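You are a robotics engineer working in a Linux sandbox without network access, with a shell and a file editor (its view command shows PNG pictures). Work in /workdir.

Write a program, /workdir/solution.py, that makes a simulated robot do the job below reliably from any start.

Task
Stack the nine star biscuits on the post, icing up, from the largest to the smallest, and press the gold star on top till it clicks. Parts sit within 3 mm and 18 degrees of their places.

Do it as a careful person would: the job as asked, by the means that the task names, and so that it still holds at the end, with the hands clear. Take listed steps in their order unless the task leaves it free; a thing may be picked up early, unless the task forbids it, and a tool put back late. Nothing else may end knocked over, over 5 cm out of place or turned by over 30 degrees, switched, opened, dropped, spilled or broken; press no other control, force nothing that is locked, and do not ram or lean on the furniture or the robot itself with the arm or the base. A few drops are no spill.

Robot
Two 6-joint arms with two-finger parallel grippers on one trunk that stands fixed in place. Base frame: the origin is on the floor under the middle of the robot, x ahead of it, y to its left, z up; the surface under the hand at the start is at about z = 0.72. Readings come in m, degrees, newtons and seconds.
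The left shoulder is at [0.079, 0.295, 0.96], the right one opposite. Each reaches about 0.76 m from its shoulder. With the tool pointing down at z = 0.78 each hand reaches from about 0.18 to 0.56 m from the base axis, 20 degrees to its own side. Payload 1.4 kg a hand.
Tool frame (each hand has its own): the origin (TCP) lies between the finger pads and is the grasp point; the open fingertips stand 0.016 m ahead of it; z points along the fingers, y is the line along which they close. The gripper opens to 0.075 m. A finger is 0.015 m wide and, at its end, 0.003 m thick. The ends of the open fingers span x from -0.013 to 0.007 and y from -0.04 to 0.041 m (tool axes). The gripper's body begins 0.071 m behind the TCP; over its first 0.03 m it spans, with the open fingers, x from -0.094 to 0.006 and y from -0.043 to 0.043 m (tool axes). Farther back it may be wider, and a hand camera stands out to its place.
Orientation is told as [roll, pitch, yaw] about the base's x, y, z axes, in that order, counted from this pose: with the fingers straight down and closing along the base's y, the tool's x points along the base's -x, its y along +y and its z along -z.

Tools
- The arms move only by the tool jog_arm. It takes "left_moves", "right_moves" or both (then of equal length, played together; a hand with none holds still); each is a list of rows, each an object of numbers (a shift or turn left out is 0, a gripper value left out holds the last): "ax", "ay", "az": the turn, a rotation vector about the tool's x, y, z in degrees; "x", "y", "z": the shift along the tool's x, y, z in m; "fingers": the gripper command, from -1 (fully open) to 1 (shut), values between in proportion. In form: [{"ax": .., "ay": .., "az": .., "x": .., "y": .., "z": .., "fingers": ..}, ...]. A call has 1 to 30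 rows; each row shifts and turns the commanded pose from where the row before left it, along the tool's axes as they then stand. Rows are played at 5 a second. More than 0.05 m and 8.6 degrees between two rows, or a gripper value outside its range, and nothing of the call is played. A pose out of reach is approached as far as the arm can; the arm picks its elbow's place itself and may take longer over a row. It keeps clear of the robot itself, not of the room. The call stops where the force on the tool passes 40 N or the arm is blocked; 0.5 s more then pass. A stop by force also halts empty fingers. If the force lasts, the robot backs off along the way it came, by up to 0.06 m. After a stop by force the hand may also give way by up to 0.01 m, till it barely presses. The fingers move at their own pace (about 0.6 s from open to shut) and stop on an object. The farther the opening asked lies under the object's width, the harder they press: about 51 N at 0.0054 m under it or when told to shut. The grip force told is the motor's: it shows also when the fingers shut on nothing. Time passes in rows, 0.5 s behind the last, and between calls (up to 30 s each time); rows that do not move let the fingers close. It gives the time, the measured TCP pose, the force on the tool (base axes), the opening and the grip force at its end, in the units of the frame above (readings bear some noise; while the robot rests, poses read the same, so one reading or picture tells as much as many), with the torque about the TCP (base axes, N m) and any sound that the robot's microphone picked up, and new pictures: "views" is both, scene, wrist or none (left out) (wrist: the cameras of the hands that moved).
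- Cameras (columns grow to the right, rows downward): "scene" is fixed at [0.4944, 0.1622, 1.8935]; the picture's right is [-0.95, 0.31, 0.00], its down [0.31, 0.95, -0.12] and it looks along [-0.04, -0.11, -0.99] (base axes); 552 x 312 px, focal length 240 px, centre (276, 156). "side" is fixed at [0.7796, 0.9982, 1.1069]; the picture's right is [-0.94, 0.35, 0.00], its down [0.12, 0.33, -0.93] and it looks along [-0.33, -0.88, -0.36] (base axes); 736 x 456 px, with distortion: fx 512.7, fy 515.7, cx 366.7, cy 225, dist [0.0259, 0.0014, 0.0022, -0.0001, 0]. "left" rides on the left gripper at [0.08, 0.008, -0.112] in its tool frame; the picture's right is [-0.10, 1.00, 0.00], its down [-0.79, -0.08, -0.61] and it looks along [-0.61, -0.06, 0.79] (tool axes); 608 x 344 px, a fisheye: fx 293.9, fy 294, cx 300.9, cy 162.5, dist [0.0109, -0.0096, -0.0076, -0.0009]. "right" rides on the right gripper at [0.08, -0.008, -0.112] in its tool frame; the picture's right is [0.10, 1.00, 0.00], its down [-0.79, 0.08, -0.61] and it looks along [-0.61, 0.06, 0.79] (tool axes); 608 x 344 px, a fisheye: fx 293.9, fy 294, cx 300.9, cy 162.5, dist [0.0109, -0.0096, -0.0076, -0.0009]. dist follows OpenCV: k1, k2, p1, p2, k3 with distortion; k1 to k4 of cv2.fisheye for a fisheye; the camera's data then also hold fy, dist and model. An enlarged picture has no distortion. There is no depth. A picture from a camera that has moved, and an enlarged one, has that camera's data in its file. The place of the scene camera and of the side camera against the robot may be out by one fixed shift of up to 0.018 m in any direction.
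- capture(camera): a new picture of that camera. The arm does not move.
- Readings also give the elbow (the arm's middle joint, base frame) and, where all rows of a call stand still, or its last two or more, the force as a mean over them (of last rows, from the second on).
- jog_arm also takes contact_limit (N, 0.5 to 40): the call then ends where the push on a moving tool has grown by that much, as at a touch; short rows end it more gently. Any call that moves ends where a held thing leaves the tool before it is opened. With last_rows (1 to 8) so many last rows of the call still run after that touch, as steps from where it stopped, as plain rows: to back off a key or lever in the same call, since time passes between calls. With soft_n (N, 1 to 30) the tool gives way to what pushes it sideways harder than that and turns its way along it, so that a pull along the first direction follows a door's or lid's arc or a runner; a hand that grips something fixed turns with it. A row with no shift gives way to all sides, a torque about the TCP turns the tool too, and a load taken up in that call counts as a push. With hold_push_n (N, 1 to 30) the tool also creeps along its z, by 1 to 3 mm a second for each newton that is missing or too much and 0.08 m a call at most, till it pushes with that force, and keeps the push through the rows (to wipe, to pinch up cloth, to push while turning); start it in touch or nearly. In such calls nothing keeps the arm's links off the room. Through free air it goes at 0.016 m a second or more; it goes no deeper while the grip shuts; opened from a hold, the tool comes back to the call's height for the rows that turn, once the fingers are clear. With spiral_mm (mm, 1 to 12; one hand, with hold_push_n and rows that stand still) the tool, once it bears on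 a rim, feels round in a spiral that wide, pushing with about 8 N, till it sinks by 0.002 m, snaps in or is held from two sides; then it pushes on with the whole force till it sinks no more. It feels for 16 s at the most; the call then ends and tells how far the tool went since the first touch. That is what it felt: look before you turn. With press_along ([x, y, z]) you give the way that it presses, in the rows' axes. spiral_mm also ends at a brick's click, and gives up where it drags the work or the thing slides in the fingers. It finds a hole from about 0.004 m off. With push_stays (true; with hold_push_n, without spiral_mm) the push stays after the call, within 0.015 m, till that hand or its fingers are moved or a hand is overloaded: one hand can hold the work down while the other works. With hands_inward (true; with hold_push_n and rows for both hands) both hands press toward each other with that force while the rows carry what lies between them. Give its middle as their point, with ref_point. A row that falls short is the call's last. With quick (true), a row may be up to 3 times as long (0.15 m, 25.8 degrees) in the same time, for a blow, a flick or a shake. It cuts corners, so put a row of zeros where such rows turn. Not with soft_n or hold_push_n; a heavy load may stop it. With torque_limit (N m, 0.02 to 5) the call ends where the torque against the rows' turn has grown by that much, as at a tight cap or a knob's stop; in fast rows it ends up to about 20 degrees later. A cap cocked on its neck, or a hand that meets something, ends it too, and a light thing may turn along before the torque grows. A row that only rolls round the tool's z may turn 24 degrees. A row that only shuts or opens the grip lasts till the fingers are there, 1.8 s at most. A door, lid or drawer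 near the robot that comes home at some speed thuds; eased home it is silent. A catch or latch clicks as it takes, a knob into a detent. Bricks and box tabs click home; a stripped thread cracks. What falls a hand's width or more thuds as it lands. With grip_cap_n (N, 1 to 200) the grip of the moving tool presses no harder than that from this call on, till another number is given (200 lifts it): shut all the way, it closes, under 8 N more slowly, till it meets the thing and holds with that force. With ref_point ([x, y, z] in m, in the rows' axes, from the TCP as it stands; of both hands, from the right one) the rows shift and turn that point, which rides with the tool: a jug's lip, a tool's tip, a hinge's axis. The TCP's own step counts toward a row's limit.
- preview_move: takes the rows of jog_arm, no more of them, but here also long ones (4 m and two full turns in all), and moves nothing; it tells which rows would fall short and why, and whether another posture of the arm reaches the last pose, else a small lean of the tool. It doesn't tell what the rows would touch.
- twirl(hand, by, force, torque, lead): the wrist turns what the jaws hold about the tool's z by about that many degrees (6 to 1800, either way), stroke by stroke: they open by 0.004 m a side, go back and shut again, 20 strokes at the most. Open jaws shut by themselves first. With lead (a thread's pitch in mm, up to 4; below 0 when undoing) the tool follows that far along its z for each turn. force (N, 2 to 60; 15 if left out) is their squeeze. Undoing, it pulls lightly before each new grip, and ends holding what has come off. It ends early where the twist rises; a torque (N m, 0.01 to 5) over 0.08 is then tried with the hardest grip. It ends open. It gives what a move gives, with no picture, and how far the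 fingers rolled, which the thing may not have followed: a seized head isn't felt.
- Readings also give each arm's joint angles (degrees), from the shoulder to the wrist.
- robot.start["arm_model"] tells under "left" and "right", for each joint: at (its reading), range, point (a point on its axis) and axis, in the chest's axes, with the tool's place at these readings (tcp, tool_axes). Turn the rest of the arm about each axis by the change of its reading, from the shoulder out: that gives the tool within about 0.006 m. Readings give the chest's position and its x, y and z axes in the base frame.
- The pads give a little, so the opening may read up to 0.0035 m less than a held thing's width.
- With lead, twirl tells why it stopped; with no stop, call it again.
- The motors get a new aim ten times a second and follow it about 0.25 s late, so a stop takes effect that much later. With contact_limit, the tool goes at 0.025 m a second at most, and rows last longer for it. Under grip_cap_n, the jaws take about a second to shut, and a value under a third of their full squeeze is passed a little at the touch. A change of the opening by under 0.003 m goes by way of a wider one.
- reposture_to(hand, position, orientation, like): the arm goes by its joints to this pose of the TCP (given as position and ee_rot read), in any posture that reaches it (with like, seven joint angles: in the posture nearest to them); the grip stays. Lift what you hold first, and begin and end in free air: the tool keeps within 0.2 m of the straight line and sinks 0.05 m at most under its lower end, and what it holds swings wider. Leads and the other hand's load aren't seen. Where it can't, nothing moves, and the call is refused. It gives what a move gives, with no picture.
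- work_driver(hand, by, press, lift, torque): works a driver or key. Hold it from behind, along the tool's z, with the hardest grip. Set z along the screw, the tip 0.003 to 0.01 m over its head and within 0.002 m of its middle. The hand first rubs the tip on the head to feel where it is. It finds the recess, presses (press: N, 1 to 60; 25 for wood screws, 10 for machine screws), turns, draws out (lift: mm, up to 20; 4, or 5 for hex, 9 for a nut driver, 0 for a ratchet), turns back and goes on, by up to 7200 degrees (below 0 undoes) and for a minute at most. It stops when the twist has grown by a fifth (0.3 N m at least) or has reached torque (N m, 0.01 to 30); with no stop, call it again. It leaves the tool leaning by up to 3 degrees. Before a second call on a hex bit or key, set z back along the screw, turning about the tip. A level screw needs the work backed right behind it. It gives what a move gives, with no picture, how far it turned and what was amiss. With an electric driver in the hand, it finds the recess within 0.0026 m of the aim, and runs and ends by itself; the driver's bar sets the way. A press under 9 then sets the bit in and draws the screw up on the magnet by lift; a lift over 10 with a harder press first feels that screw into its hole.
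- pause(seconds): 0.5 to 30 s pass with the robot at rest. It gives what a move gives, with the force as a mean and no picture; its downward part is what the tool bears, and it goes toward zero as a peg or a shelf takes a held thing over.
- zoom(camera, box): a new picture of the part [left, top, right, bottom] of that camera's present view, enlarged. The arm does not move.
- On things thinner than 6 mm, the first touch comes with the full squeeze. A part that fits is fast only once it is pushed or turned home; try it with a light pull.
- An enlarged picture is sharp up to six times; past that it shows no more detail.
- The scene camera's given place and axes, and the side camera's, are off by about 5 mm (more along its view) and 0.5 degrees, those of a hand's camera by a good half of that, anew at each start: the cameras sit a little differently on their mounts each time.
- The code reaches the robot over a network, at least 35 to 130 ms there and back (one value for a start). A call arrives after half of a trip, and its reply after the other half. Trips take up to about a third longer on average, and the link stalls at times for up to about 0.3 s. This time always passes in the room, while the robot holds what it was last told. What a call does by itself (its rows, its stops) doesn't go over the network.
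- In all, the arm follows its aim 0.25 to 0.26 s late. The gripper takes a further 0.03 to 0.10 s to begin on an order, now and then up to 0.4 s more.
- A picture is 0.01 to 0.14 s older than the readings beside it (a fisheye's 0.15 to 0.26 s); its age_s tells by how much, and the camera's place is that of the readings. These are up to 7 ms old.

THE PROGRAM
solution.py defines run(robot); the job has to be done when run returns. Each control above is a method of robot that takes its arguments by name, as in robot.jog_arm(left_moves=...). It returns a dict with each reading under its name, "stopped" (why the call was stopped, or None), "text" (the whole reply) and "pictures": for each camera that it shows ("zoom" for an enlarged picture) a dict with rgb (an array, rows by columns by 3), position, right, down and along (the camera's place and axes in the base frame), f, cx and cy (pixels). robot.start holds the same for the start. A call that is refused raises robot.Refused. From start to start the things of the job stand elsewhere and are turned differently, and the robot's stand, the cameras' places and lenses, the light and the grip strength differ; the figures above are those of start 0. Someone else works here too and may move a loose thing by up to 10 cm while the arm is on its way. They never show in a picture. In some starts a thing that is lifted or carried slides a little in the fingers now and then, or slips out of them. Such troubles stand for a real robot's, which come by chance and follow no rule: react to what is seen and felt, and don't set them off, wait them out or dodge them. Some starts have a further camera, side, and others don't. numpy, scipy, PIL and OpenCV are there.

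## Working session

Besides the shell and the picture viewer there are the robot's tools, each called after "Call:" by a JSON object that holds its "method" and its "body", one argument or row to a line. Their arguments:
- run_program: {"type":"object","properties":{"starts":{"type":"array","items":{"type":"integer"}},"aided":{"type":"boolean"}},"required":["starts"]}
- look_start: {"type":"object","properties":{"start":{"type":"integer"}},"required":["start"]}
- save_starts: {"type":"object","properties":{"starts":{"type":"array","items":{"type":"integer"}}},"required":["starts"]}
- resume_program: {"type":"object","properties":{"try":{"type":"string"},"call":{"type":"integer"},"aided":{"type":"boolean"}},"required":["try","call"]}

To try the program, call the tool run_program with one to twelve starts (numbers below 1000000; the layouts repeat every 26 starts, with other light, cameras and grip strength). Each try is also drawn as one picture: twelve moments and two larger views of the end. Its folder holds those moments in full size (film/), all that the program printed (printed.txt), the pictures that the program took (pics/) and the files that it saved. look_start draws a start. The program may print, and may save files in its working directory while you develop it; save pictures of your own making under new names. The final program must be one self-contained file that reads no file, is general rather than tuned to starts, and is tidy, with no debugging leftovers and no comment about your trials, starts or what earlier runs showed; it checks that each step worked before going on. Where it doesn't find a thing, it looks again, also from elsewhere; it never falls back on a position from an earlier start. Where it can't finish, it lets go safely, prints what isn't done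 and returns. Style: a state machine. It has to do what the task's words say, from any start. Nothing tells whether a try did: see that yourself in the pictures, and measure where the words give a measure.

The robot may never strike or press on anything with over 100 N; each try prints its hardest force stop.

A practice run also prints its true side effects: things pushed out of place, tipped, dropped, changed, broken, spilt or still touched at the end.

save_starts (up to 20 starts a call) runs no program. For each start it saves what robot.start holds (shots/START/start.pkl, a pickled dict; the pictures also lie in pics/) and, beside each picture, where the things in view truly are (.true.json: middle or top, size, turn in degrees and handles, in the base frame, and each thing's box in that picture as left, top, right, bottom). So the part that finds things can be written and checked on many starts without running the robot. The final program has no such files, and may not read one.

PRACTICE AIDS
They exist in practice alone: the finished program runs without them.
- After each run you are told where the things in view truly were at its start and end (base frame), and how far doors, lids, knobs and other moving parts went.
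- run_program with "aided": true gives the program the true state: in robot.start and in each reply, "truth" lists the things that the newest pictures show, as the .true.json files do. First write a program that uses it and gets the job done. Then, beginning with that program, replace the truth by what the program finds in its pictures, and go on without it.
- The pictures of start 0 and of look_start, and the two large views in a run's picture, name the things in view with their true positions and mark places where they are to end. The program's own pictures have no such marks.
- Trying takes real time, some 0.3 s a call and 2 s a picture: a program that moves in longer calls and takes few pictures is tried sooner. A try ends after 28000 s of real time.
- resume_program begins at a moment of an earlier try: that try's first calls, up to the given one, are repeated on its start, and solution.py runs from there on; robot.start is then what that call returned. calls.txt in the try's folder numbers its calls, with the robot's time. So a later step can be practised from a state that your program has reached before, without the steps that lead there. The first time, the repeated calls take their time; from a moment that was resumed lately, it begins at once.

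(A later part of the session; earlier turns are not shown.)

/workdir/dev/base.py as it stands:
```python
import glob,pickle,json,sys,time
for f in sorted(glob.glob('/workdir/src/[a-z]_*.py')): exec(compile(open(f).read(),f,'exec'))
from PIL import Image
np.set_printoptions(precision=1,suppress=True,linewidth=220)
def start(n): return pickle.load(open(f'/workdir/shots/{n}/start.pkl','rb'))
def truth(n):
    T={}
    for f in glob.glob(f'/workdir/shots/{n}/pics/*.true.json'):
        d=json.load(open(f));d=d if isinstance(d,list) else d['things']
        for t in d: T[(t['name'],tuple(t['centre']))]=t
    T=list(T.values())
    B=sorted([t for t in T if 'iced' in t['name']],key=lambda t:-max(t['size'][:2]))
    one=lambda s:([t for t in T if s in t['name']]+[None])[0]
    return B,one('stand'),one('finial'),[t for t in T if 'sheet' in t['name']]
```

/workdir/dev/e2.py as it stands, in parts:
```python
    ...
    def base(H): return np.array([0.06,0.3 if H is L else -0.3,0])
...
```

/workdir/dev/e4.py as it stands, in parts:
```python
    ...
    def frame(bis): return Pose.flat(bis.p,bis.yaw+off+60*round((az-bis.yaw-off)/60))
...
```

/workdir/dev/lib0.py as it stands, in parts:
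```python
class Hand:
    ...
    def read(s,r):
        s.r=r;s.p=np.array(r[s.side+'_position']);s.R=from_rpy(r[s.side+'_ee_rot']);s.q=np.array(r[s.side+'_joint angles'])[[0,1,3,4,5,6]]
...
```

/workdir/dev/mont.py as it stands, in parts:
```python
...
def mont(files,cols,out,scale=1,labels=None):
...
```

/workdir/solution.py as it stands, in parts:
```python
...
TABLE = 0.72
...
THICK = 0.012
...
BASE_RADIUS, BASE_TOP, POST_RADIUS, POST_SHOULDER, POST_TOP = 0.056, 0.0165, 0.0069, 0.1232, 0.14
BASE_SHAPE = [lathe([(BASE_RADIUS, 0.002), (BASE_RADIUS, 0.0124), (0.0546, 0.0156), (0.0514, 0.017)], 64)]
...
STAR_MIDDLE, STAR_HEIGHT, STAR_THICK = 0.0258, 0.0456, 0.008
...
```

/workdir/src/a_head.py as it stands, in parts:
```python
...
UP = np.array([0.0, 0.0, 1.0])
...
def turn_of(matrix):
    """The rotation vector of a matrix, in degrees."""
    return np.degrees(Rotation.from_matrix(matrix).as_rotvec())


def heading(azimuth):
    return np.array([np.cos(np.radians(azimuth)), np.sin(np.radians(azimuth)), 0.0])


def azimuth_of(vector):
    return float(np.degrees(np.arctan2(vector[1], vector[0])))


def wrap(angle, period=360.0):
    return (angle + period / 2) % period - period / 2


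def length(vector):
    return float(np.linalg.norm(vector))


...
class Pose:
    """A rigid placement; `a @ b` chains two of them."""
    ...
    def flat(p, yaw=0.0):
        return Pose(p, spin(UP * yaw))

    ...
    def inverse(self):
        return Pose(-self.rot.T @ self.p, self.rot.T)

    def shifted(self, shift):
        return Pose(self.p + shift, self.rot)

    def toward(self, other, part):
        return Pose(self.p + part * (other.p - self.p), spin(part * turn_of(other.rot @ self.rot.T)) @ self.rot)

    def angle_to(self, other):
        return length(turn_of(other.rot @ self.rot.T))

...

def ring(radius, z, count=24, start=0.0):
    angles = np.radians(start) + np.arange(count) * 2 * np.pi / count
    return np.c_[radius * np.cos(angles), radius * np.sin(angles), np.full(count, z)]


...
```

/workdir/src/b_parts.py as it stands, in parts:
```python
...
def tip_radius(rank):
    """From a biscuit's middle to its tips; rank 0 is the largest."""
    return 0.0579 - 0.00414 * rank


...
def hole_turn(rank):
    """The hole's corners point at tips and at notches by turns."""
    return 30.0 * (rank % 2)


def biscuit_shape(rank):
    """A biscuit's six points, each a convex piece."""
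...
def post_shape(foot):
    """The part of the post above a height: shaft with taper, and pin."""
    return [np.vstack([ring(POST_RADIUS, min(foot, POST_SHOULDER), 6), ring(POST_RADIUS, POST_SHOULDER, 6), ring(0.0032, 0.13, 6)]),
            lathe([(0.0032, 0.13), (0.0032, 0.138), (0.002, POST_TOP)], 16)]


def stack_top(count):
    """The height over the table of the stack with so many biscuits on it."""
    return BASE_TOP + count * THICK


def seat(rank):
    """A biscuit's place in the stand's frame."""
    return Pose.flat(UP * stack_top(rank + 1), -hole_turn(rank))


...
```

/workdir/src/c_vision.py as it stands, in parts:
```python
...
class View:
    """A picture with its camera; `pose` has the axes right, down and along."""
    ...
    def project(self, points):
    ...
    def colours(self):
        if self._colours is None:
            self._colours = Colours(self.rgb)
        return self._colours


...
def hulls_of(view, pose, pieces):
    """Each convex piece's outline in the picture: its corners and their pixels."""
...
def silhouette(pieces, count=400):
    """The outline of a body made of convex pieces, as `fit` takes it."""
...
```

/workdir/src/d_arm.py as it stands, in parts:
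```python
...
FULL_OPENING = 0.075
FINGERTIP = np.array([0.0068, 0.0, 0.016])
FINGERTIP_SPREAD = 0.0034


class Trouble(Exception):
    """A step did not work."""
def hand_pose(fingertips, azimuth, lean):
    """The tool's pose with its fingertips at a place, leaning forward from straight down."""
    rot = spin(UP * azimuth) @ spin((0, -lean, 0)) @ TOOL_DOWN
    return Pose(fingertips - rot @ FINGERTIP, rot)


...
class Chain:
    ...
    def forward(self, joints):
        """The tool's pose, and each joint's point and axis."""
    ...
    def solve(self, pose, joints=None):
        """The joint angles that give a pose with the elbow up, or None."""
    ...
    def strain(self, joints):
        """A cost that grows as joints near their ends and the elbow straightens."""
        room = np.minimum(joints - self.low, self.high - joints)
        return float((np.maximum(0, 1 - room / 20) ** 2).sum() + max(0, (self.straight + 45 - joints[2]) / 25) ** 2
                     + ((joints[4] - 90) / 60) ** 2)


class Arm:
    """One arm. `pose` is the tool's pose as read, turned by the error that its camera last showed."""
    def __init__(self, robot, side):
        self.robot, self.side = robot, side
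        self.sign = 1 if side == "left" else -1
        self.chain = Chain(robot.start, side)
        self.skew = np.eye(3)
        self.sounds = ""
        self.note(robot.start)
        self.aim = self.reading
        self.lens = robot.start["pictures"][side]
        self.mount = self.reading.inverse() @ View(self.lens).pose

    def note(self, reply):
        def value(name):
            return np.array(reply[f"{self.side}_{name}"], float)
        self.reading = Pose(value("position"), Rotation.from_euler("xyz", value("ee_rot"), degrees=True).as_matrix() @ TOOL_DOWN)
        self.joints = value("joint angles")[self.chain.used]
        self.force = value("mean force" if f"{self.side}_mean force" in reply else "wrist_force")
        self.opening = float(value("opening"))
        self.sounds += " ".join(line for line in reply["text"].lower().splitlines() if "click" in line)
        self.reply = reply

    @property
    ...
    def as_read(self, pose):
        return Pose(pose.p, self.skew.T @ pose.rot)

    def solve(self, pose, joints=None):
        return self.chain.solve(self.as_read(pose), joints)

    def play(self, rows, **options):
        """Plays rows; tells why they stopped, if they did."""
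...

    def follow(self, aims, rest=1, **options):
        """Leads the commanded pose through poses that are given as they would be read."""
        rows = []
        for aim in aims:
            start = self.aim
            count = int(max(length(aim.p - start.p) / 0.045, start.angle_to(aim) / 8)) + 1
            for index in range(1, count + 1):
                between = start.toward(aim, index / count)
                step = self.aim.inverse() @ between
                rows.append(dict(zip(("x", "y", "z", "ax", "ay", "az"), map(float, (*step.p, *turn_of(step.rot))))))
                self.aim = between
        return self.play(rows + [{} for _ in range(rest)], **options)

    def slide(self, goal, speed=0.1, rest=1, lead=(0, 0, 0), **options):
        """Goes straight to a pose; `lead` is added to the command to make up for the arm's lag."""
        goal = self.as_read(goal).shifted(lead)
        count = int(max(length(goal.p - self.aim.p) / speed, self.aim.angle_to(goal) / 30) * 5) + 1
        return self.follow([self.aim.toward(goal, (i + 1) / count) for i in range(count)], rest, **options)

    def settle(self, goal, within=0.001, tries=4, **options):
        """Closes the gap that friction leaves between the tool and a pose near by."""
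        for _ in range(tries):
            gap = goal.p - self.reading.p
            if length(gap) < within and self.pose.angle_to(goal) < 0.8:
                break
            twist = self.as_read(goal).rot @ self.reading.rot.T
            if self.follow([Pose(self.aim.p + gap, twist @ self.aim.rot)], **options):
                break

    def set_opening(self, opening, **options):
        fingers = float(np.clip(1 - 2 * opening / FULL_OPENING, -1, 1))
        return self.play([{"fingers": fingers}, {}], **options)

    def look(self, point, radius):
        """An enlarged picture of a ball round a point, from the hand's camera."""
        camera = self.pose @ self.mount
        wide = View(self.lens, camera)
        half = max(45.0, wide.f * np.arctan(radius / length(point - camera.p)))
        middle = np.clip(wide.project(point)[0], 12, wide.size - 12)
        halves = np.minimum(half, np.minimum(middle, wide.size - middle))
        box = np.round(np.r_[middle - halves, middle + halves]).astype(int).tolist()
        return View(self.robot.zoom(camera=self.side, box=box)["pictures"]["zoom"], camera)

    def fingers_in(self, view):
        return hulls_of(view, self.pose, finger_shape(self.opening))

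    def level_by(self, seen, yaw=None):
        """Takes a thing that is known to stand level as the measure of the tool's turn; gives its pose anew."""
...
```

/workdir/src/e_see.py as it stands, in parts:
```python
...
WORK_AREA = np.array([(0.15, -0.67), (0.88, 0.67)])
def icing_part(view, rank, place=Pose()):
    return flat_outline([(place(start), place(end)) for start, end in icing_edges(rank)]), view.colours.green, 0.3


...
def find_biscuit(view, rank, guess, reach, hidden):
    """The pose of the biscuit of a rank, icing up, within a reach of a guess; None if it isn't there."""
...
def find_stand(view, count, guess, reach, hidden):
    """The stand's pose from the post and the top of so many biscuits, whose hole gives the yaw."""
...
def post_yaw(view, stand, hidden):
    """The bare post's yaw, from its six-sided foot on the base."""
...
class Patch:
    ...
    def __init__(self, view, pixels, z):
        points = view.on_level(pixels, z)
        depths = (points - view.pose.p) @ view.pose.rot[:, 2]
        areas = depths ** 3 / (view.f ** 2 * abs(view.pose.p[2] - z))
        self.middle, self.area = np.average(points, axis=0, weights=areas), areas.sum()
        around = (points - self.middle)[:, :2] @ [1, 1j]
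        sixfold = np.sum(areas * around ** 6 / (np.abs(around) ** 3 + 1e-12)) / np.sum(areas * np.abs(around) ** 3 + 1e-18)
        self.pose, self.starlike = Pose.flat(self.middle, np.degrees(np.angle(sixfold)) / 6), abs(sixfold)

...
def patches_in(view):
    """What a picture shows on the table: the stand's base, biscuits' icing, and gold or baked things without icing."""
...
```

```bash
cd /workdir; python3 - <<'E'
p='src/d_arm.py';s=open(p).read()
s=s.replace('''FINGERTIP_SPREAD = 0.0034
''','''FINGERTIP_SPREAD = 0.0034
TRAVEL_HEIGHT = 0.925
''')
s=s.replace('''        self.sounds = ""
        self.note(robot.start)
''','''        self.heard = ""
        self.note(robot.start)
''')
s=s.replace('''        self.sounds += " ".join(line for line in reply["text"].lower().splitlines() if "click" in line)
        self.reply = reply
''','''        self.heard += str(reply.get("heard") or "")
''')
a=s.index('    def follow(self');b=s.index('    def look(self')
s=s[:a]+'''    def follow(self, aims, rest=1, **options):
        """Leads the commanded pose through poses that are given as they would be read."""
        rows = []
        for aim in aims:
            start = self.aim
            count = int(max(length(aim.p - start.p) / 0.049, start.angle_to(aim) / 8.4)) + 1
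            for index in range(1, count + 1):
                between = start.toward(aim, index / count)
                step = self.aim.inverse() @ between
                rows.append(dict(zip(("x", "y", "z", "ax", "ay", "az"), map(float, (*step.p, *turn_of(step.rot))))))
                self.aim = between
        return self.play(rows + [{} for _ in range(rest)], **options)

    def line(self, start, end, speed):
        """The rows' poses from one pose to another, swinging about the shoulder."""
        swings = [azimuth_of(pose.p - self.chain.shoulder) for pose in (start, end)]
        first, last = (Pose.flat(self.chain.shoulder, swing).inverse() @ pose for swing, pose in zip(swings, (start, end)))
        swing = wrap(swings[1] - swings[0])
        way = np.hypot(length(last.p - first.p), np.radians(swing) * max(first.p[0], last.p[0]))
        count = int(max(way / speed, (first.angle_to(last) + abs(swing) / 2) / 40) * 5) + 1
        return [Pose.flat(self.chain.shoulder, swings[0] + swing * part) @ first.toward(last, part)
                for part in np.arange(1, count + 1) / count]

    def with_lag(self, pose):
        """The command that would bring the tool to a pose if the arm lagged as it does now."""
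        lag = self.aim.rot @ self.reading.rot.T
        return Pose(pose.p + self.aim.p - self.reading.p, lag @ self.as_read(pose).rot)

    def slide(self, goal, speed=0.1, rest=1, **options):
        """Goes straight to a pose near by; tells why it stopped, if it did."""
        return self.follow(self.line(self.aim, self.with_lag(goal), speed), rest, **options)

    def raised(self, pose):
        """A pose lifted to the travelling height, and drawn in or pushed out as far as the reach demands."""
        outward = heading(azimuth_of(pose.p - self.chain.shoulder))
        for shift in (0.0, -0.02, -0.04, 0.02, -0.06, 0.04, -0.09):
            high = pose.shifted(UP * max(0.0, TRAVEL_HEIGHT - pose.p[2]) + shift * outward)
            joints = self.solve(high)
            if joints is not None and joints[2] > self.chain.straight + 20:
                return high
        return pose.shifted(UP * max(0.0, TRAVEL_HEIGHT - pose.p[2]))

    def travel(self, goal, speed=0.22):
        """Goes to a pose above everything on the table, or straight if it is close."""
        if self.solve(goal) is None:
            raise Trouble(f"the {self.side} arm cannot reach there")
        close = length((goal.p - self.pose.p)[:2]) < 0.04 and self.pose.angle_to(goal) < 20
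        sag = UP * np.clip(self.aim.p[2] - self.reading.p[2], 0.003, 0.012)
        aims = [self.aim]
        for corner in [goal] if close else [self.raised(self.pose), self.raised(goal), goal]:
            corner = self.as_read(corner).shifted(sag)
            if length(corner.p - aims[-1].p) > 0.002 or corner.angle_to(aims[-1]) > 1:
                aims += self.line(aims[-1], corner, speed / 2 if close else speed)
        stopped = self.follow(aims[1:], 2)
        if stopped or length(self.pose.p - goal.p) > 0.04:
            self.aim = self.reading
            raise Trouble(f"the {self.side} arm did not get there: {stopped}")

    def settle(self, goal, within=0.001, tries=4):
        """Closes the gap that friction leaves between the tool and a pose near by, without bearing on anything hard."""
        start = self.aim.p
        for _ in range(tries):
            aim = self.with_lag(goal)
            if length(goal.p - self.reading.p) < within and self.pose.angle_to(goal) < 1.0:
                break
            if length(aim.p - start) > 0.025 or self.follow([aim]):
                break
        return length(goal.p - self.reading.p)

    def set_opening(self, opening, **options):
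        fingers = float(np.clip(1 - 2 * opening / FULL_OPENING, -1, 1))
        return self.play([{"fingers": fingers}, {}], **options)

    def park(self):
        self.travel(hand_pose(np.array([0.10, 0.55 * self.sign, 0.97]), 80 * self.sign, 20))

'''+s[b:]
open(p,'w').write(s)
E
cat > src/f_table.py <<'E'


# ---------------------------------------------------------------- what lies on the table

def hand_spheres():
    """The hand behind its fingertips as balls (x, y, z, radius) in the tool's frame."""
    fingers = [(0, 0, 0.0, 0.008), (-0.006, 0, -0.016, 0.013), (-0.014, 0, -0.035, 0.021), (-0.04, 0, -0.04, 0.018)]
    body = [(x, y, z, 0.022) for x in (-0.016, -0.044, -0.072) for y in (-0.026, 0, 0.026) for z in (-0.072, -0.1, -0.13)]
    camera = [(0.08, y, -0.114, 0.012) for y in (-0.008, 0.008)] + [(x, 0, -0.116, 0.012) for x in (0.02, 0.04, 0.06)]
    return np.array(fingers + body + camera)


HAND = hand_spheres()


class Table:
    """What is known of the things on the table, in the terms of the arms' readings."""

    def __init__(self):
        self.stand, self.count = None, 0
        self.biscuits, self.bare = [], []
        self.overhead_error = np.zeros(3)

    def survey(self, robot):
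        """Lists the things anew from two enlarged pictures of the overhead camera."""
        wide = View(robot.start["pictures"]["scene"])
        found = [], [], []
        for side in (1, -1):
            corners = [(x, y * side, TABLE) for x in WORK_AREA[:, 0] for y in (-0.08, WORK_AREA[1, 1])]
            pixels = np.clip(wide.project(corners), 0, wide.size)
            box = np.round(np.r_[pixels.min(axis=0), pixels.max(axis=0)]).astype(int).tolist()
            view = View(robot.zoom(camera="scene", box=box)["pictures"]["zoom"])
            for listed, patches in zip(found, patches_in(view)):
                listed += patches
        for patch in itertools.chain(*found):
            patch.pose = patch.pose.shifted(-self.overhead_error)
        self.biscuits, self.bare = [], []
        self.take_in(*found)

    def take_in(self, bases, icings, bare):
        """Adds the patches of a picture; of two at one place the larger, which is less hidden, counts."""
        if self.stand is None and bases and max(patch.area for patch in bases) > 0.003:
            self.stand = Pose(max(bases, key=lambda patch: patch.area).pose.p * (1, 1, 0) + UP * TABLE)
        bases = [patch for patch in bases if self.stand and apart(patch.pose, self.stand) < 0.17]
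        if sum(patch.area for patch in bases) > 0.0005:
            middle = np.average([patch.pose.p for patch in bases], axis=0, weights=[patch.area for patch in bases])
            if apart(Pose(middle), self.stand) > 0.025:
                self.stand = Pose(middle * (1, 1, 0) + UP * TABLE, self.stand.rot)
        for listed, patches in ((self.biscuits, icings), (self.bare, bare)):
            patches, listed[:] = sorted(listed + patches, key=lambda patch: -patch.area), []
            for patch in patches:
                on_stand = self.stand and self.count and apart(patch.pose, self.stand) < BASE_RADIUS + 0.004
                if not on_stand and all(apart(patch.pose, other.pose) > 0.03 for other in listed):
                    listed.append(patch)

    def correct(self, stand):
        """Takes a hand's first sight of the stand as the measure of the overhead camera's error."""
        error = (self.stand.p - stand.p) * (1, 1, 0)
        if length(error) < 0.04 and not self.overhead_error.any():
            self.overhead_error = error
            for patch in self.biscuits + self.bare:
                patch.pose = patch.pose.shifted(-error)

    def biscuit(self, rank):
        likely = [patch for patch in self.biscuits if abs(patch.rank - rank) < 0.9]
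        return min(likely, key=lambda patch: abs(patch.rank - rank), default=None)

    def star(self):
        likely = [patch for patch in self.bare if 0.00015 < patch.area < 0.0013 and patch.glow > 0.35]
        return max(likely, key=lambda patch: patch.glow, default=None)

    def clearance(self, arm, pose, joints, but=None):
        """The least gap between an arm and the table or the things on it, but for one of them."""
        things = [(self.stand.p, BASE_RADIUS + 0.004, stack_top(self.count)), (self.stand.p, 0.012, POST_TOP)]
        things += [(patch.pose.p, tip_radius(patch.rank), THICK + 0.004) for patch in self.biscuits if patch is not but]
        things += [(patch.pose.p, 0.025, STAR_HEIGHT + 0.004) for patch in [self.star()] if patch and patch is not but]
        links = arm.chain.forward(joints)[1][2:]
        along = np.vstack([np.linspace(start, end, 6) for start, end in zip(links, links[1:])])
        middles, radii = np.vstack([pose(HAND[:, :3]), along]), np.r_[HAND[:, 3], np.full(len(along), 0.04)]
        gaps = [np.maximum(np.hypot(*(middles - place)[:, :2].T) - radius, middles[:, 2] - TABLE - top) - radii
                for place, radius, top in things]
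        return min(np.min(gaps), (middles[:, 2] - TABLE - radii).min())

    def cost(self, arm, poses, but=None):
        """How ill an arm goes through some poses; infinite if it can't."""
        total, joints = 0.0, None
        for pose in poses:
            joints = arm.solve(pose, joints)
            gap = -1 if joints is None else self.clearance(arm, pose, joints, but)
            if gap < 0.004:
                return np.inf
            total += arm.chain.strain(joints) + 3 * max(0.0, 1 - gap / 0.02) ** 2
        return total / len(poses)
E
python3 - <<'E'
p='/workdir/src/a_head.py';s=open(p).read()
s=s.replace('''def ring(radius''','''def apart(one, other):
    """The level distance between two poses."""
    return length((one.p - other.p)[:2])


def ring(radius''')
open(p,'w').write(s)
p='/workdir/src/e_see.py';s=open(p).read()
s=s.replace('''        self.middle, self.area = np.average(points, axis=0, weights=areas), areas.sum()
        around = (points - self.middle)[:, :2] @ [1, 1j]
''','''        middle, self.area = np.average(points, axis=0, weights=areas), areas.sum()
        self.glow = float(np.percentile(view.colours.gold[tuple(pixels.astype(int).T[::-1])], 80))
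        around = (points - middle)[:, :2] @ [1, 1j]
''').replace('Pose.flat(self.middle,','Pose.flat(middle,')
open(p,'w').write(s)
E
cat > /tmp/t.py <<'E'
exec(open('/workdir/dev/base.py').read())
class R: pass
def hole_pose(bis,az,lean,h):
    L=np.radians(lean);d=0.005*(1/np.tan(L)-np.tan(L))/2
    return hand_pose(bis.p-d*heading(az)+UP*h,az,lean)
class P: pass
for n in range(26):
    r=R();r.start=start(n);B,S,F,sh=truth(n);arms=[Arm(r,s) for s in('left','right')]
    T=Table();T.stand=Pose.flat([*(S['centre'][:2] if S else (0.47,0.0)),0.72],30)
    ps=[]
    for k,t in enumerate(B):
        p=P();p.pose=Pose.flat([*t['centre'][:2],t['foot_top_z'][1]],t['yaw']);p.rank=k;ps.append(p)
    f=P();f.pose=Pose(F['centre']);f.area=5e-4;f.glow=1;T.bare=[f]
    out=[];t0=time.time()
    for k in range(9):
        T.biscuits=ps[k:];T.count=k;p=ps[k];best=(np.inf,)
        for a in arms:
            for lean in (42,36,30,48,52):
                want=azimuth_of(T.stand.p-a.chain.shoulder)
                pc=min((T.cost(a,[hand_pose(T.stand.p+UP*z,az,lean) for z in (0.18,0.143)],p),az) for az in (-90,-30,30,90) if abs(wrap(az-want))<61)
                want=azimuth_of(p.pose.p-a.chain.shoulder)
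                for j in range(6):
                    az=p.pose.yaw+hole_turn(k)+60*j
                    if abs(wrap(az-want))>95 or length(p.pose.p-a.chain.shoulder)>0.8: continue
                    c=T.cost(a,[hole_pose(p.pose,az,lean,-0.005),hole_pose(p.pose,az,lean,0.045).shifted(-0.02*heading(az))],p)+pc[0]+((lean-41)/10)**2
                    best=min(best,(c,a.side[0],lean,round(wrap(az-want))))
        out.append('XXXX' if best[0]==np.inf else f'{best[0]:.1f}{best[1]}{best[2]}/{best[3]}')
    print(n,' '.join(out),round(time.time()-t0,1))
E
python3 /tmp/t.py
```

```text
0 0.4r42/-28 0.4l42/20 1.0l42/-45 0.4r42/-22 0.4r42/-1 0.4l42/-26 0.3l42/8 0.4l42/1 0.3l42/9 2.3
1 0.4r42/-29 0.4l42/-7 0.3l42/15 0.4r42/-20 1.1l48/-19 0.4l42/-17 0.3l42/5 0.3r42/13 2.6r48/66 2.0
2 1.8r42/-7 0.3l42/-9 0.3r42/3 XXXX 0.6l42/6 0.4r42/3 0.3l42/-10 0.4r42/-29 0.4l42/-3 2.5
3 0.4r42/-24 0.4l42/-21 0.3l42/1 0.3r42/-9 0.5r42/9 2.1l48/-26 0.3l42/-8 0.4r42/-11 0.4r42/29 2.2
4 0.4r42/-27 0.4l42/28 0.3l42/7 0.3r42/-14 0.5r42/-28 0.3l42/5 XXXX 0.4l42/-1 0.5l42/-2 1.8
5 0.3l42/-2 0.4l42/21 0.5l42/23 0.4l42/-11 0.5r42/-24 0.3l42/2 0.4l42/-24 3.2l48/-61 0.5l42/-30 1.9
6 1.4l48/26 0.4l42/-29 0.4l42/25 0.3r42/-5 0.4l42/13 0.3l42/12 0.6l42/-34 0.4r42/16 0.4l42/7 2.4
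7 0.3r42/16 0.4l42/-27 0.3l42/-10 0.4r42/-26 0.6r42/-36 0.3l42/12 0.5l42/-23 0.5l42/-11 0.4l42/-18 2.1
8 0.4r42/20 0.4l42/26 0.3l42/0 0.4r42/18 0.3r42/-3 0.3l42/-11 0.4l42/-18 0.5l42/30 0.4r42/-1 2.2
9 0.4r42/-24 0.3l42/-13 0.4l42/26 1.1r48/-6 0.4r42/-21 0.4l42/27 0.5r42/25 0.4l42/6 0.4l42/-1 2.1
10 1.8l48/0 0.4l42/-23 0.3l42/-6 0.4r42/-24 0.4r42/25 0.5l42/25 XXXX 0.4r42/-21 0.5l42/31 2.4
11 0.5l42/-25 0.3l42/4 0.3l42/-12 0.4r42/-19 0.4l42/13 0.5r42/-23 0.5l42/-6 0.4r42/-20 0.4l42/26 2.1
12 0.4r42/16 0.4l42/22 0.3l42/1 1.3r48/16 0.4r42/-23 0.9l36/40 0.3l42/8 0.4l42/10 0.5l42/-21 1.4
13 0.4r42/17 0.4l42/-24 0.4l42/30 0.4r42/-17 0.5r42/-22 0.5l42/-20 0.3l42/-15 0.4l42/-26 0.5l42/-32 2.0
14 2.1l52/5 0.4l42/-23 0.3l42/-6 0.3r42/6 0.4r42/-23 0.4r42/10 XXXX 0.4l42/-21 0.4l42/-20 1.4
15 0.4r42/24 0.4l42/4 0.4l42/-22 0.4r42/-29 0.5r42/-29 0.5r42/33 0.3l42/13 0.4r42/21 XXXX 1.6
16 0.4r42/19 0.4l42/-23 1.7l48/-27 0.3r42/-9 0.4r42/-21 0.4r42/10 0.3l42/-12 0.9r42/72 0.3l42/-16 1.9
17 0.4r42/24 0.4l42/-20 0.4l42/27 0.4r42/-22 0.4r42/23 0.4l42/19 0.3l42/-11 0.4r42/11 0.4r42/-5 1.3
18 0.4r42/29 0.3l42/-16 0.3l42/-17 0.3r42/5 0.5r42/29 0.4r42/-3 0.3l42/-7 4.2r52/65 0.4l42/27 1.2
19 0.4r42/20 0.4l42/-23 0.3l42/-6 0.4r42/-27 0.4r42/18 0.5r42/-27 XXXX 0.3r42/2 0.3l42/-7 1.6
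20 0.4r42/20 0.4l42/-26 0.3l42/-11 0.4r42/-24 0.4r42/24 0.3l42/12 0.3l42/-16 0.4r42/-13 0.4r42/13 1.4
21 0.3r42/-5 0.3l42/-13 0.3l42/4 0.6r42/11 0.3r42/2 0.4l42/-29 0.4r42/6 0.4r42/16 2.6l52/-38 1.4
22 0.4l42/-14 0.4l42/-23 0.3l42/-6 0.4r42/-18 0.5r42/-29 0.4l42/18 0.3l42/-12 0.4r42/-7 0.4l42/-13 1.3
23 0.3r42/5 0.4l42/-28 0.3l42/-10 0.4r42/-21 0.4r42/26 0.4l42/-4 0.3l42/-16 0.4l42/-21 0.5l42/-25 1.9
24 0.3l42/11 0.4l42/-23 0.3l42/-6 0.4r42/22 1.0r36/-34 0.4r42/-17 0.4l42/22 0.3r42/5 XXXX 1.7
25 2.6l52/26 0.3l42/-16 0.3l42/-1 0.4l42/-19 0.3r42/-13 0.5r42/23 0.3l42/-7 0.4l42/-8 0.3l42/-6 1.4
```

```bash
cd /workdir; cat > /tmp/t2.py <<'E'
exec(open('/tmp/t.py').read().split('for n in range(26)')[0])
for n,k in ((4,6),(24,8),(1,8),(5,7),(18,7),(21,8)):
    r=R();r.start=start(n);B,S,F,sh=truth(n);arms=[Arm(r,s) for s in('left','right')]
    T=Table();T.stand=Pose.flat([*S['centre'][:2],0.72],30);ps=[]
    for j,t in enumerate(B):
        p=P();p.pose=Pose.flat([*t['centre'][:2],t['foot_top_z'][1]],t['yaw']);p.rank=j;ps.append(p)
    f=P();f.pose=Pose(F['centre']);f.area=5e-4;f.glow=1;T.bare=[f]
    T.biscuits=ps[k:];T.count=k;p=ps[k]
    print(n,k,'stand',S['centre'][:2],'bis',B[k]['centre'][:2],[b['centre'][:2] for b in B[k+1:]])
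    for a in arms:
        want=azimuth_of(p.pose.p-a.chain.shoulder)
        for j in range(6):
            az=p.pose.yaw+hole_turn(k)+60*j
            if abs(wrap(az-want))>100: continue
            o=[]
            for lean in (20,25,30,36,42,48,52):
                g=[]
                for ps_ in (hole_pose(p.pose,az,lean,-0.005),hole_pose(p.pose,az,lean,0.045).shifted(-0.02*heading(az))):
                    q=a.solve(ps_);g.append('--' if q is None else str(round(T.clearance(a,ps_,q,p)*1000)))
                o.append('/'.join(g))
            print('   ',a.side,round(wrap(az)),round(wrap(az-want)),o)
E
python3 /tmp/t2.py
```

```text
4 6 stand [0.47, 0.08] bis [0.653, 0.104] [[0.274, -0.059], [0.318, 0.14]]
    left -75 -57 ['--/--', '--/--', '--/--', '--/--', '--/--', '--/--', '--/64']
    left -15 3 ['--/--', '--/--', '--/32', '-1/19', '-3/4', '-4/-9', '-5/-9']
    left 45 63 ['--/--', '--/--', '--/--', '--/--', '--/--', '--/--', '--/--']
    right -15 -49 ['--/--', '--/--', '--/--', '--/--', '--/--', '--/--', '--/--']
    right 45 11 ['--/--', '--/--', '--/--', '--/--', '--/--', '--/--', '--/31']
    right 105 71 ['--/--', '--/--', '--/--', '--/--', '--/--', '--/--', '--/--']
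24 8 stand [0.47, 0.08] bis [0.596, 0.106] []
    left -43 -23 ['12/13', '7/12', '4/10', '0/7', '-3/3', '-3/-2', '-3/-3']
    left 17 37 ['-20/2', '-31/-6', '-42/-7', '-55/-8', '-58/-20', '-59/-35', '-59/-34']
    left 77 97 ['--/--', '--/--', '--/--', '--/--', '--/--', '--/--', '--/--']
    left -103 -83 ['--/--', '--/--', '--/--', '--/--', '--/--', '--/--', '--/--']
    right -43 -80 ['--/--', '--/--', '--/--', '--/--', '--/--', '--/--', '--/--']
    right 17 -20 ['--/--', '--/--', '--/--', '--/--', '--/-20', '-59/-35', '-59/-34']
    right 77 40 ['--/--', '--/--', '--/--', '--/--', '--/--', '--/--', '--/11']
    right 137 100 ['--/--', '--/--', '--/--', '--/--', '--/--', '--/--', '--/--']
1 8 stand [0.47, 0.03] bis [0.567, -0.015] []
    left -85 -53 ['--/--', '--/--', '--/--', '-15/7', '-15/3', '-15/-2', '-15/-5']
    left -25 7 ['--/--', '-31/-1', '-42/-4', '-42/-9', '-51/-16', '-54/-19', '-56/-23']
    left 35 67 ['--/--', '--/--', '--/--', '--/--', '--/--', '--/--', '--/--']
    right 95 66 ['--/--', '--/--', '--/--', '--/--', '4/34', '11/40', '14/39']
    right -25 -54 ['--/--', '--/--', '-42/-4', '-42/-9', '-51/-16', '-54/-19', '-56/-23']
    right 35 6 ['--/13', '-12/12', '-14/10', '-15/7', '-15/3', '-15/-2', '-15/-5']
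5 7 stand [0.47, 0.08] bis [0.633, 0.111] [[0.385, 0.292]]
    left -79 -61 ['--/--', '--/--', '--/--', '--/--', '--/--', '15/61', '14/63']
    left -19 -1 ['--/--', '--/31', '3/20', '3/7', '2/4', '-1/5', '-8/6']
    left 41 59 ['--/--', '--/--', '--/--', '--/--', '--/--', '-1/7', '-8/7']
    right 101 65 ['--/--', '--/--', '--/--', '--/--', '--/--', '--/--', '--/--']
    right -19 -55 ['--/--', '--/--', '--/--', '--/--', '--/--', '--/--', '--/--']
    right 41 5 ['--/--', '--/--', '--/--', '--/--', '--/--', '--/7', '--/7']
18 7 stand [0.47, 0.03] bis [0.584, -0.017] [[0.48, 0.214]]
    left -27 4 ['--/--', '--/-1', '-30/-7', '-43/-8', '-53/-10', '-57/-23', '-56/-29']
    left 33 64 ['--/--', '--/--', '--/--', '--/--', '--/--', '--/--', '--/--']
    left -87 -56 ['--/--', '--/--', '--/--', '--/--', '--/--', '3/10', '3/7']
    right -27 -55 ['--/--', '--/--', '--/--', '-43/-8', '-53/-10', '-57/-23', '-56/-29']
    right 33 5 ['--/25', '2/24', '-1/22', '-4/19', '-6/15', '-6/10', '-6/7']
    right 93 65 ['--/--', '--/--', '--/--', '--/--', '--/--', '--/--', '14/51']
21 8 stand [0.52, -0.02] bis [0.649, 0.003] []
    left -125 -98 ['--/--', '--/--', '--/--', '--/--', '--/--', '--/--', '--/--']
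    left -65 -38 ['--/--', '--/--', '--/--', '--/--', '--/--', '--/20', '14/21']
    left -5 22 ['--/--', '--/--', '--/--', '--/--', '-42/-20', '-40/-25', '-39/-27']
    left 55 82 ['--/--', '--/--', '--/--', '--/--', '--/--', '--/--', '--/--']
    right -65 -92 ['--/--', '--/--', '--/--', '--/--', '--/--', '--/--', '--/--']
    right -5 -32 ['--/--', '--/--', '--/--', '--/--', '--/--', '-40/-25', '-39/-27']
    right 55 28 ['--/--', '--/--', '--/--', '--/--', '--/3', '-13/-2', '-15/-5']
    right 115 88 ['--/--', '--/--', '--/--', '--/--', '--/--', '--/--', '--/--']
```

```bash
cd /workdir; python3 - <<'E'
p='src/f_table.py';s=open(p).read()
s=s.replace('''        things = [(self.stand.p, BASE_RADIUS + 0.004, stack_top(self.count)), (self.stand.p, 0.012, POST_TOP)]
''','''        things = [(self.stand.p, BASE_RADIUS, BASE_TOP), (self.stand.p, POST_RADIUS, POST_TOP)]
        things += [(self.stand.p, tip_radius(rank), stack_top(rank + 1)) for rank in range(self.count)]
''')
open(p,'w').write(s)
s=open('/tmp/t.py').read()
s=s.replace('''for j in range(6):
                    az=p.pose.yaw+hole_turn(k)+60*j
''','''for j,dl in itertools.product(range(6),(0,-10,10,-20,20)):
                    az=p.pose.yaw+hole_turn(k)+60*j+dl
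''').replace('+((lean-41)/10)**2','+((lean-41)/10)**2+(dl/14)**2').replace("round(wrap(az-want))))","round(wrap(az-want)),dl))").replace("/{best[3]}'","/{best[3]}/{best[4]}'").replace('>95','>70').replace("out.append(","best[0]>1.1 and out.append(str(k)+':'+(").replace("{best[4]}')","{best[4]}'))")
s=s.replace("for n in range(26):","for n in (1,2,3,4,5,6,9,10,12,14,15,16,18,19,21,24,25):")
open('/tmp/t3.py','w').write(s)
E
python3 /tmp/t3.py
```

```text
1 4:1.1l48/-19/0 8:1.4r42/56/-10 4.4
2 3:XXXX 5.7
3 5:1.8l48/-16/10 4.9
4  3.9
5  3.5
6 0:1.4l48/26/0 5.9
9  4.7
10 0:1.6l48/0/0 6:4.9l52/-1/20 4.5
12 3:1.3r48/16/0 4.2
14 0:2.1l52/5/0 6:XXXX 4.7
15 8:XXXX 4.5
16 2:1.7l48/-17/10 4.4
18  4.6
19 6:XXXX 7.4
21 8:1.9l48/-28/10 4.4
24  4.6
25 0:2.5l52/26/0 3.8
```

```bash
cd /workdir; cat >> dev/base.py <<'E'
def picture(run,n,name='zoom'):
    f=glob.glob(f'/workdir/runs/{run}_*/pics/{n:03d}_{name}.json')[0];d=json.load(open(f));d['rgb']=np.array(Image.open(f[:-4]+'png').convert('RGB'));return d
def draw(view,items):
    im=view.rgb[...,::-1].copy()
    for o,pose,col in items:
        for a in view.project(pose(o(view,pose)[0])): cv2.circle(im,(int(a[0]),int(a[1])),1,col,-1)
    return im
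sys.path.insert(0,'/workdir/dev');from mont import mont
class Obj: pass
E
cat > /tmp/t.py <<'E'
exec(open('/workdir/dev/base.py').read())
r=Obj();r.start=start(1);A={s:Arm(r,s) for s in('left','right')}
ims=[]
for n,side,count,k in ((28,'right',0,0),(35,'right',0,0),(75,'left',1,1),(78,'left',1,1),(115,'left',1,2),(122,'left',1,2),(155,'right',1,3),(160,'right',1,3)):
    a=A[side];v=View(picture('018',n));a.reading=v.pose@a.mount.inverse();a.skew=np.eye(3);a.opening=0.007
    hid=a.fingers_in(v);t0=time.time()
    b=find_biscuit(v,k,Pose.flat(a.pose(FINGERTIP)+UP*0.004,-30*a.sign-hole_turn(k)),0.01,hid)
    hid+=hulls_of(v,b,biscuit_shape(k))
    S=find_stand(v,count,Pose.flat([0.48,0.02,0.72],30),0.03,hid)
    if S is None: print(n,'none');continue
    top=Pose(UP*stack_top(0)) if count==0 else seat(count-1)
    ims.append(draw(v,[(silhouette(post_shape(top.p[2])),S,(255,0,0)),(silhouette(BASE_SHAPE) if count==0 else icing_part(v,count-1,top)[0],S,(255,0,255))]))
    y=post_yaw(v,S,hid) if count==0 else None
    S2=a.level_by(S)
    print(n,'tip',a.pose(FINGERTIP)*1000,'pin',S2(UP*0.14)*1000,'yaw',round(S2.yaw,1),y,'skew',turn_of(a.skew),'held yaw',round(b.yaw+hole_turn(k),1),round(time.time()-t0,2))
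mont(ims,4,'dev/m.png',0.65)
E
python3 /tmp/t.py
```

```text
28 tip [407.2  -7.9 893.2] pin [471.   39.4 861.7] yaw 30.0 34.87024081348774 skew [0.8 0.9 0. ] held yaw 29.5 0.43
35 tip [470.6  39.8 888.4] pin [481.1  39.6 861.7] yaw 30.0 36.12393427919912 skew [ 1.7 -0.4  0. ] held yaw 30.3 0.22
75 tip [406.7  68.8 903.4] pin [469.9  20.  869.7] yaw 34.2 None skew [2.7 3.2 0. ] held yaw -29.2 0.41
78 tip [466.9  35.  897.4] pin [469.4  19.3 869.9] yaw 34.5 None skew [2.6 3.2 0. ] held yaw -30.0 0.1
115 tip [406.2  69.2 902.2] pin [470.   20.  870.3] yaw 35.5 None skew [2.7 3.1 0. ] held yaw -29.2 0.4
122 tip [474.9  26.8 905.8] pin [470.   18.5 871.7] yaw 35.8 None skew [2.8 3.3 0. ] held yaw -30.6 0.4
155 tip [409.7  -7.4 896.2] pin [469.9  41.  859.9] yaw 36.1 None skew [1.2 1.2 0. ] held yaw 30.9 0.35
160 tip [467.6  38.6 887.7] pin [473.2  36.3 860.7] yaw 36.1 None skew [1.  1.1 0. ] held yaw 30.1 0.33
```

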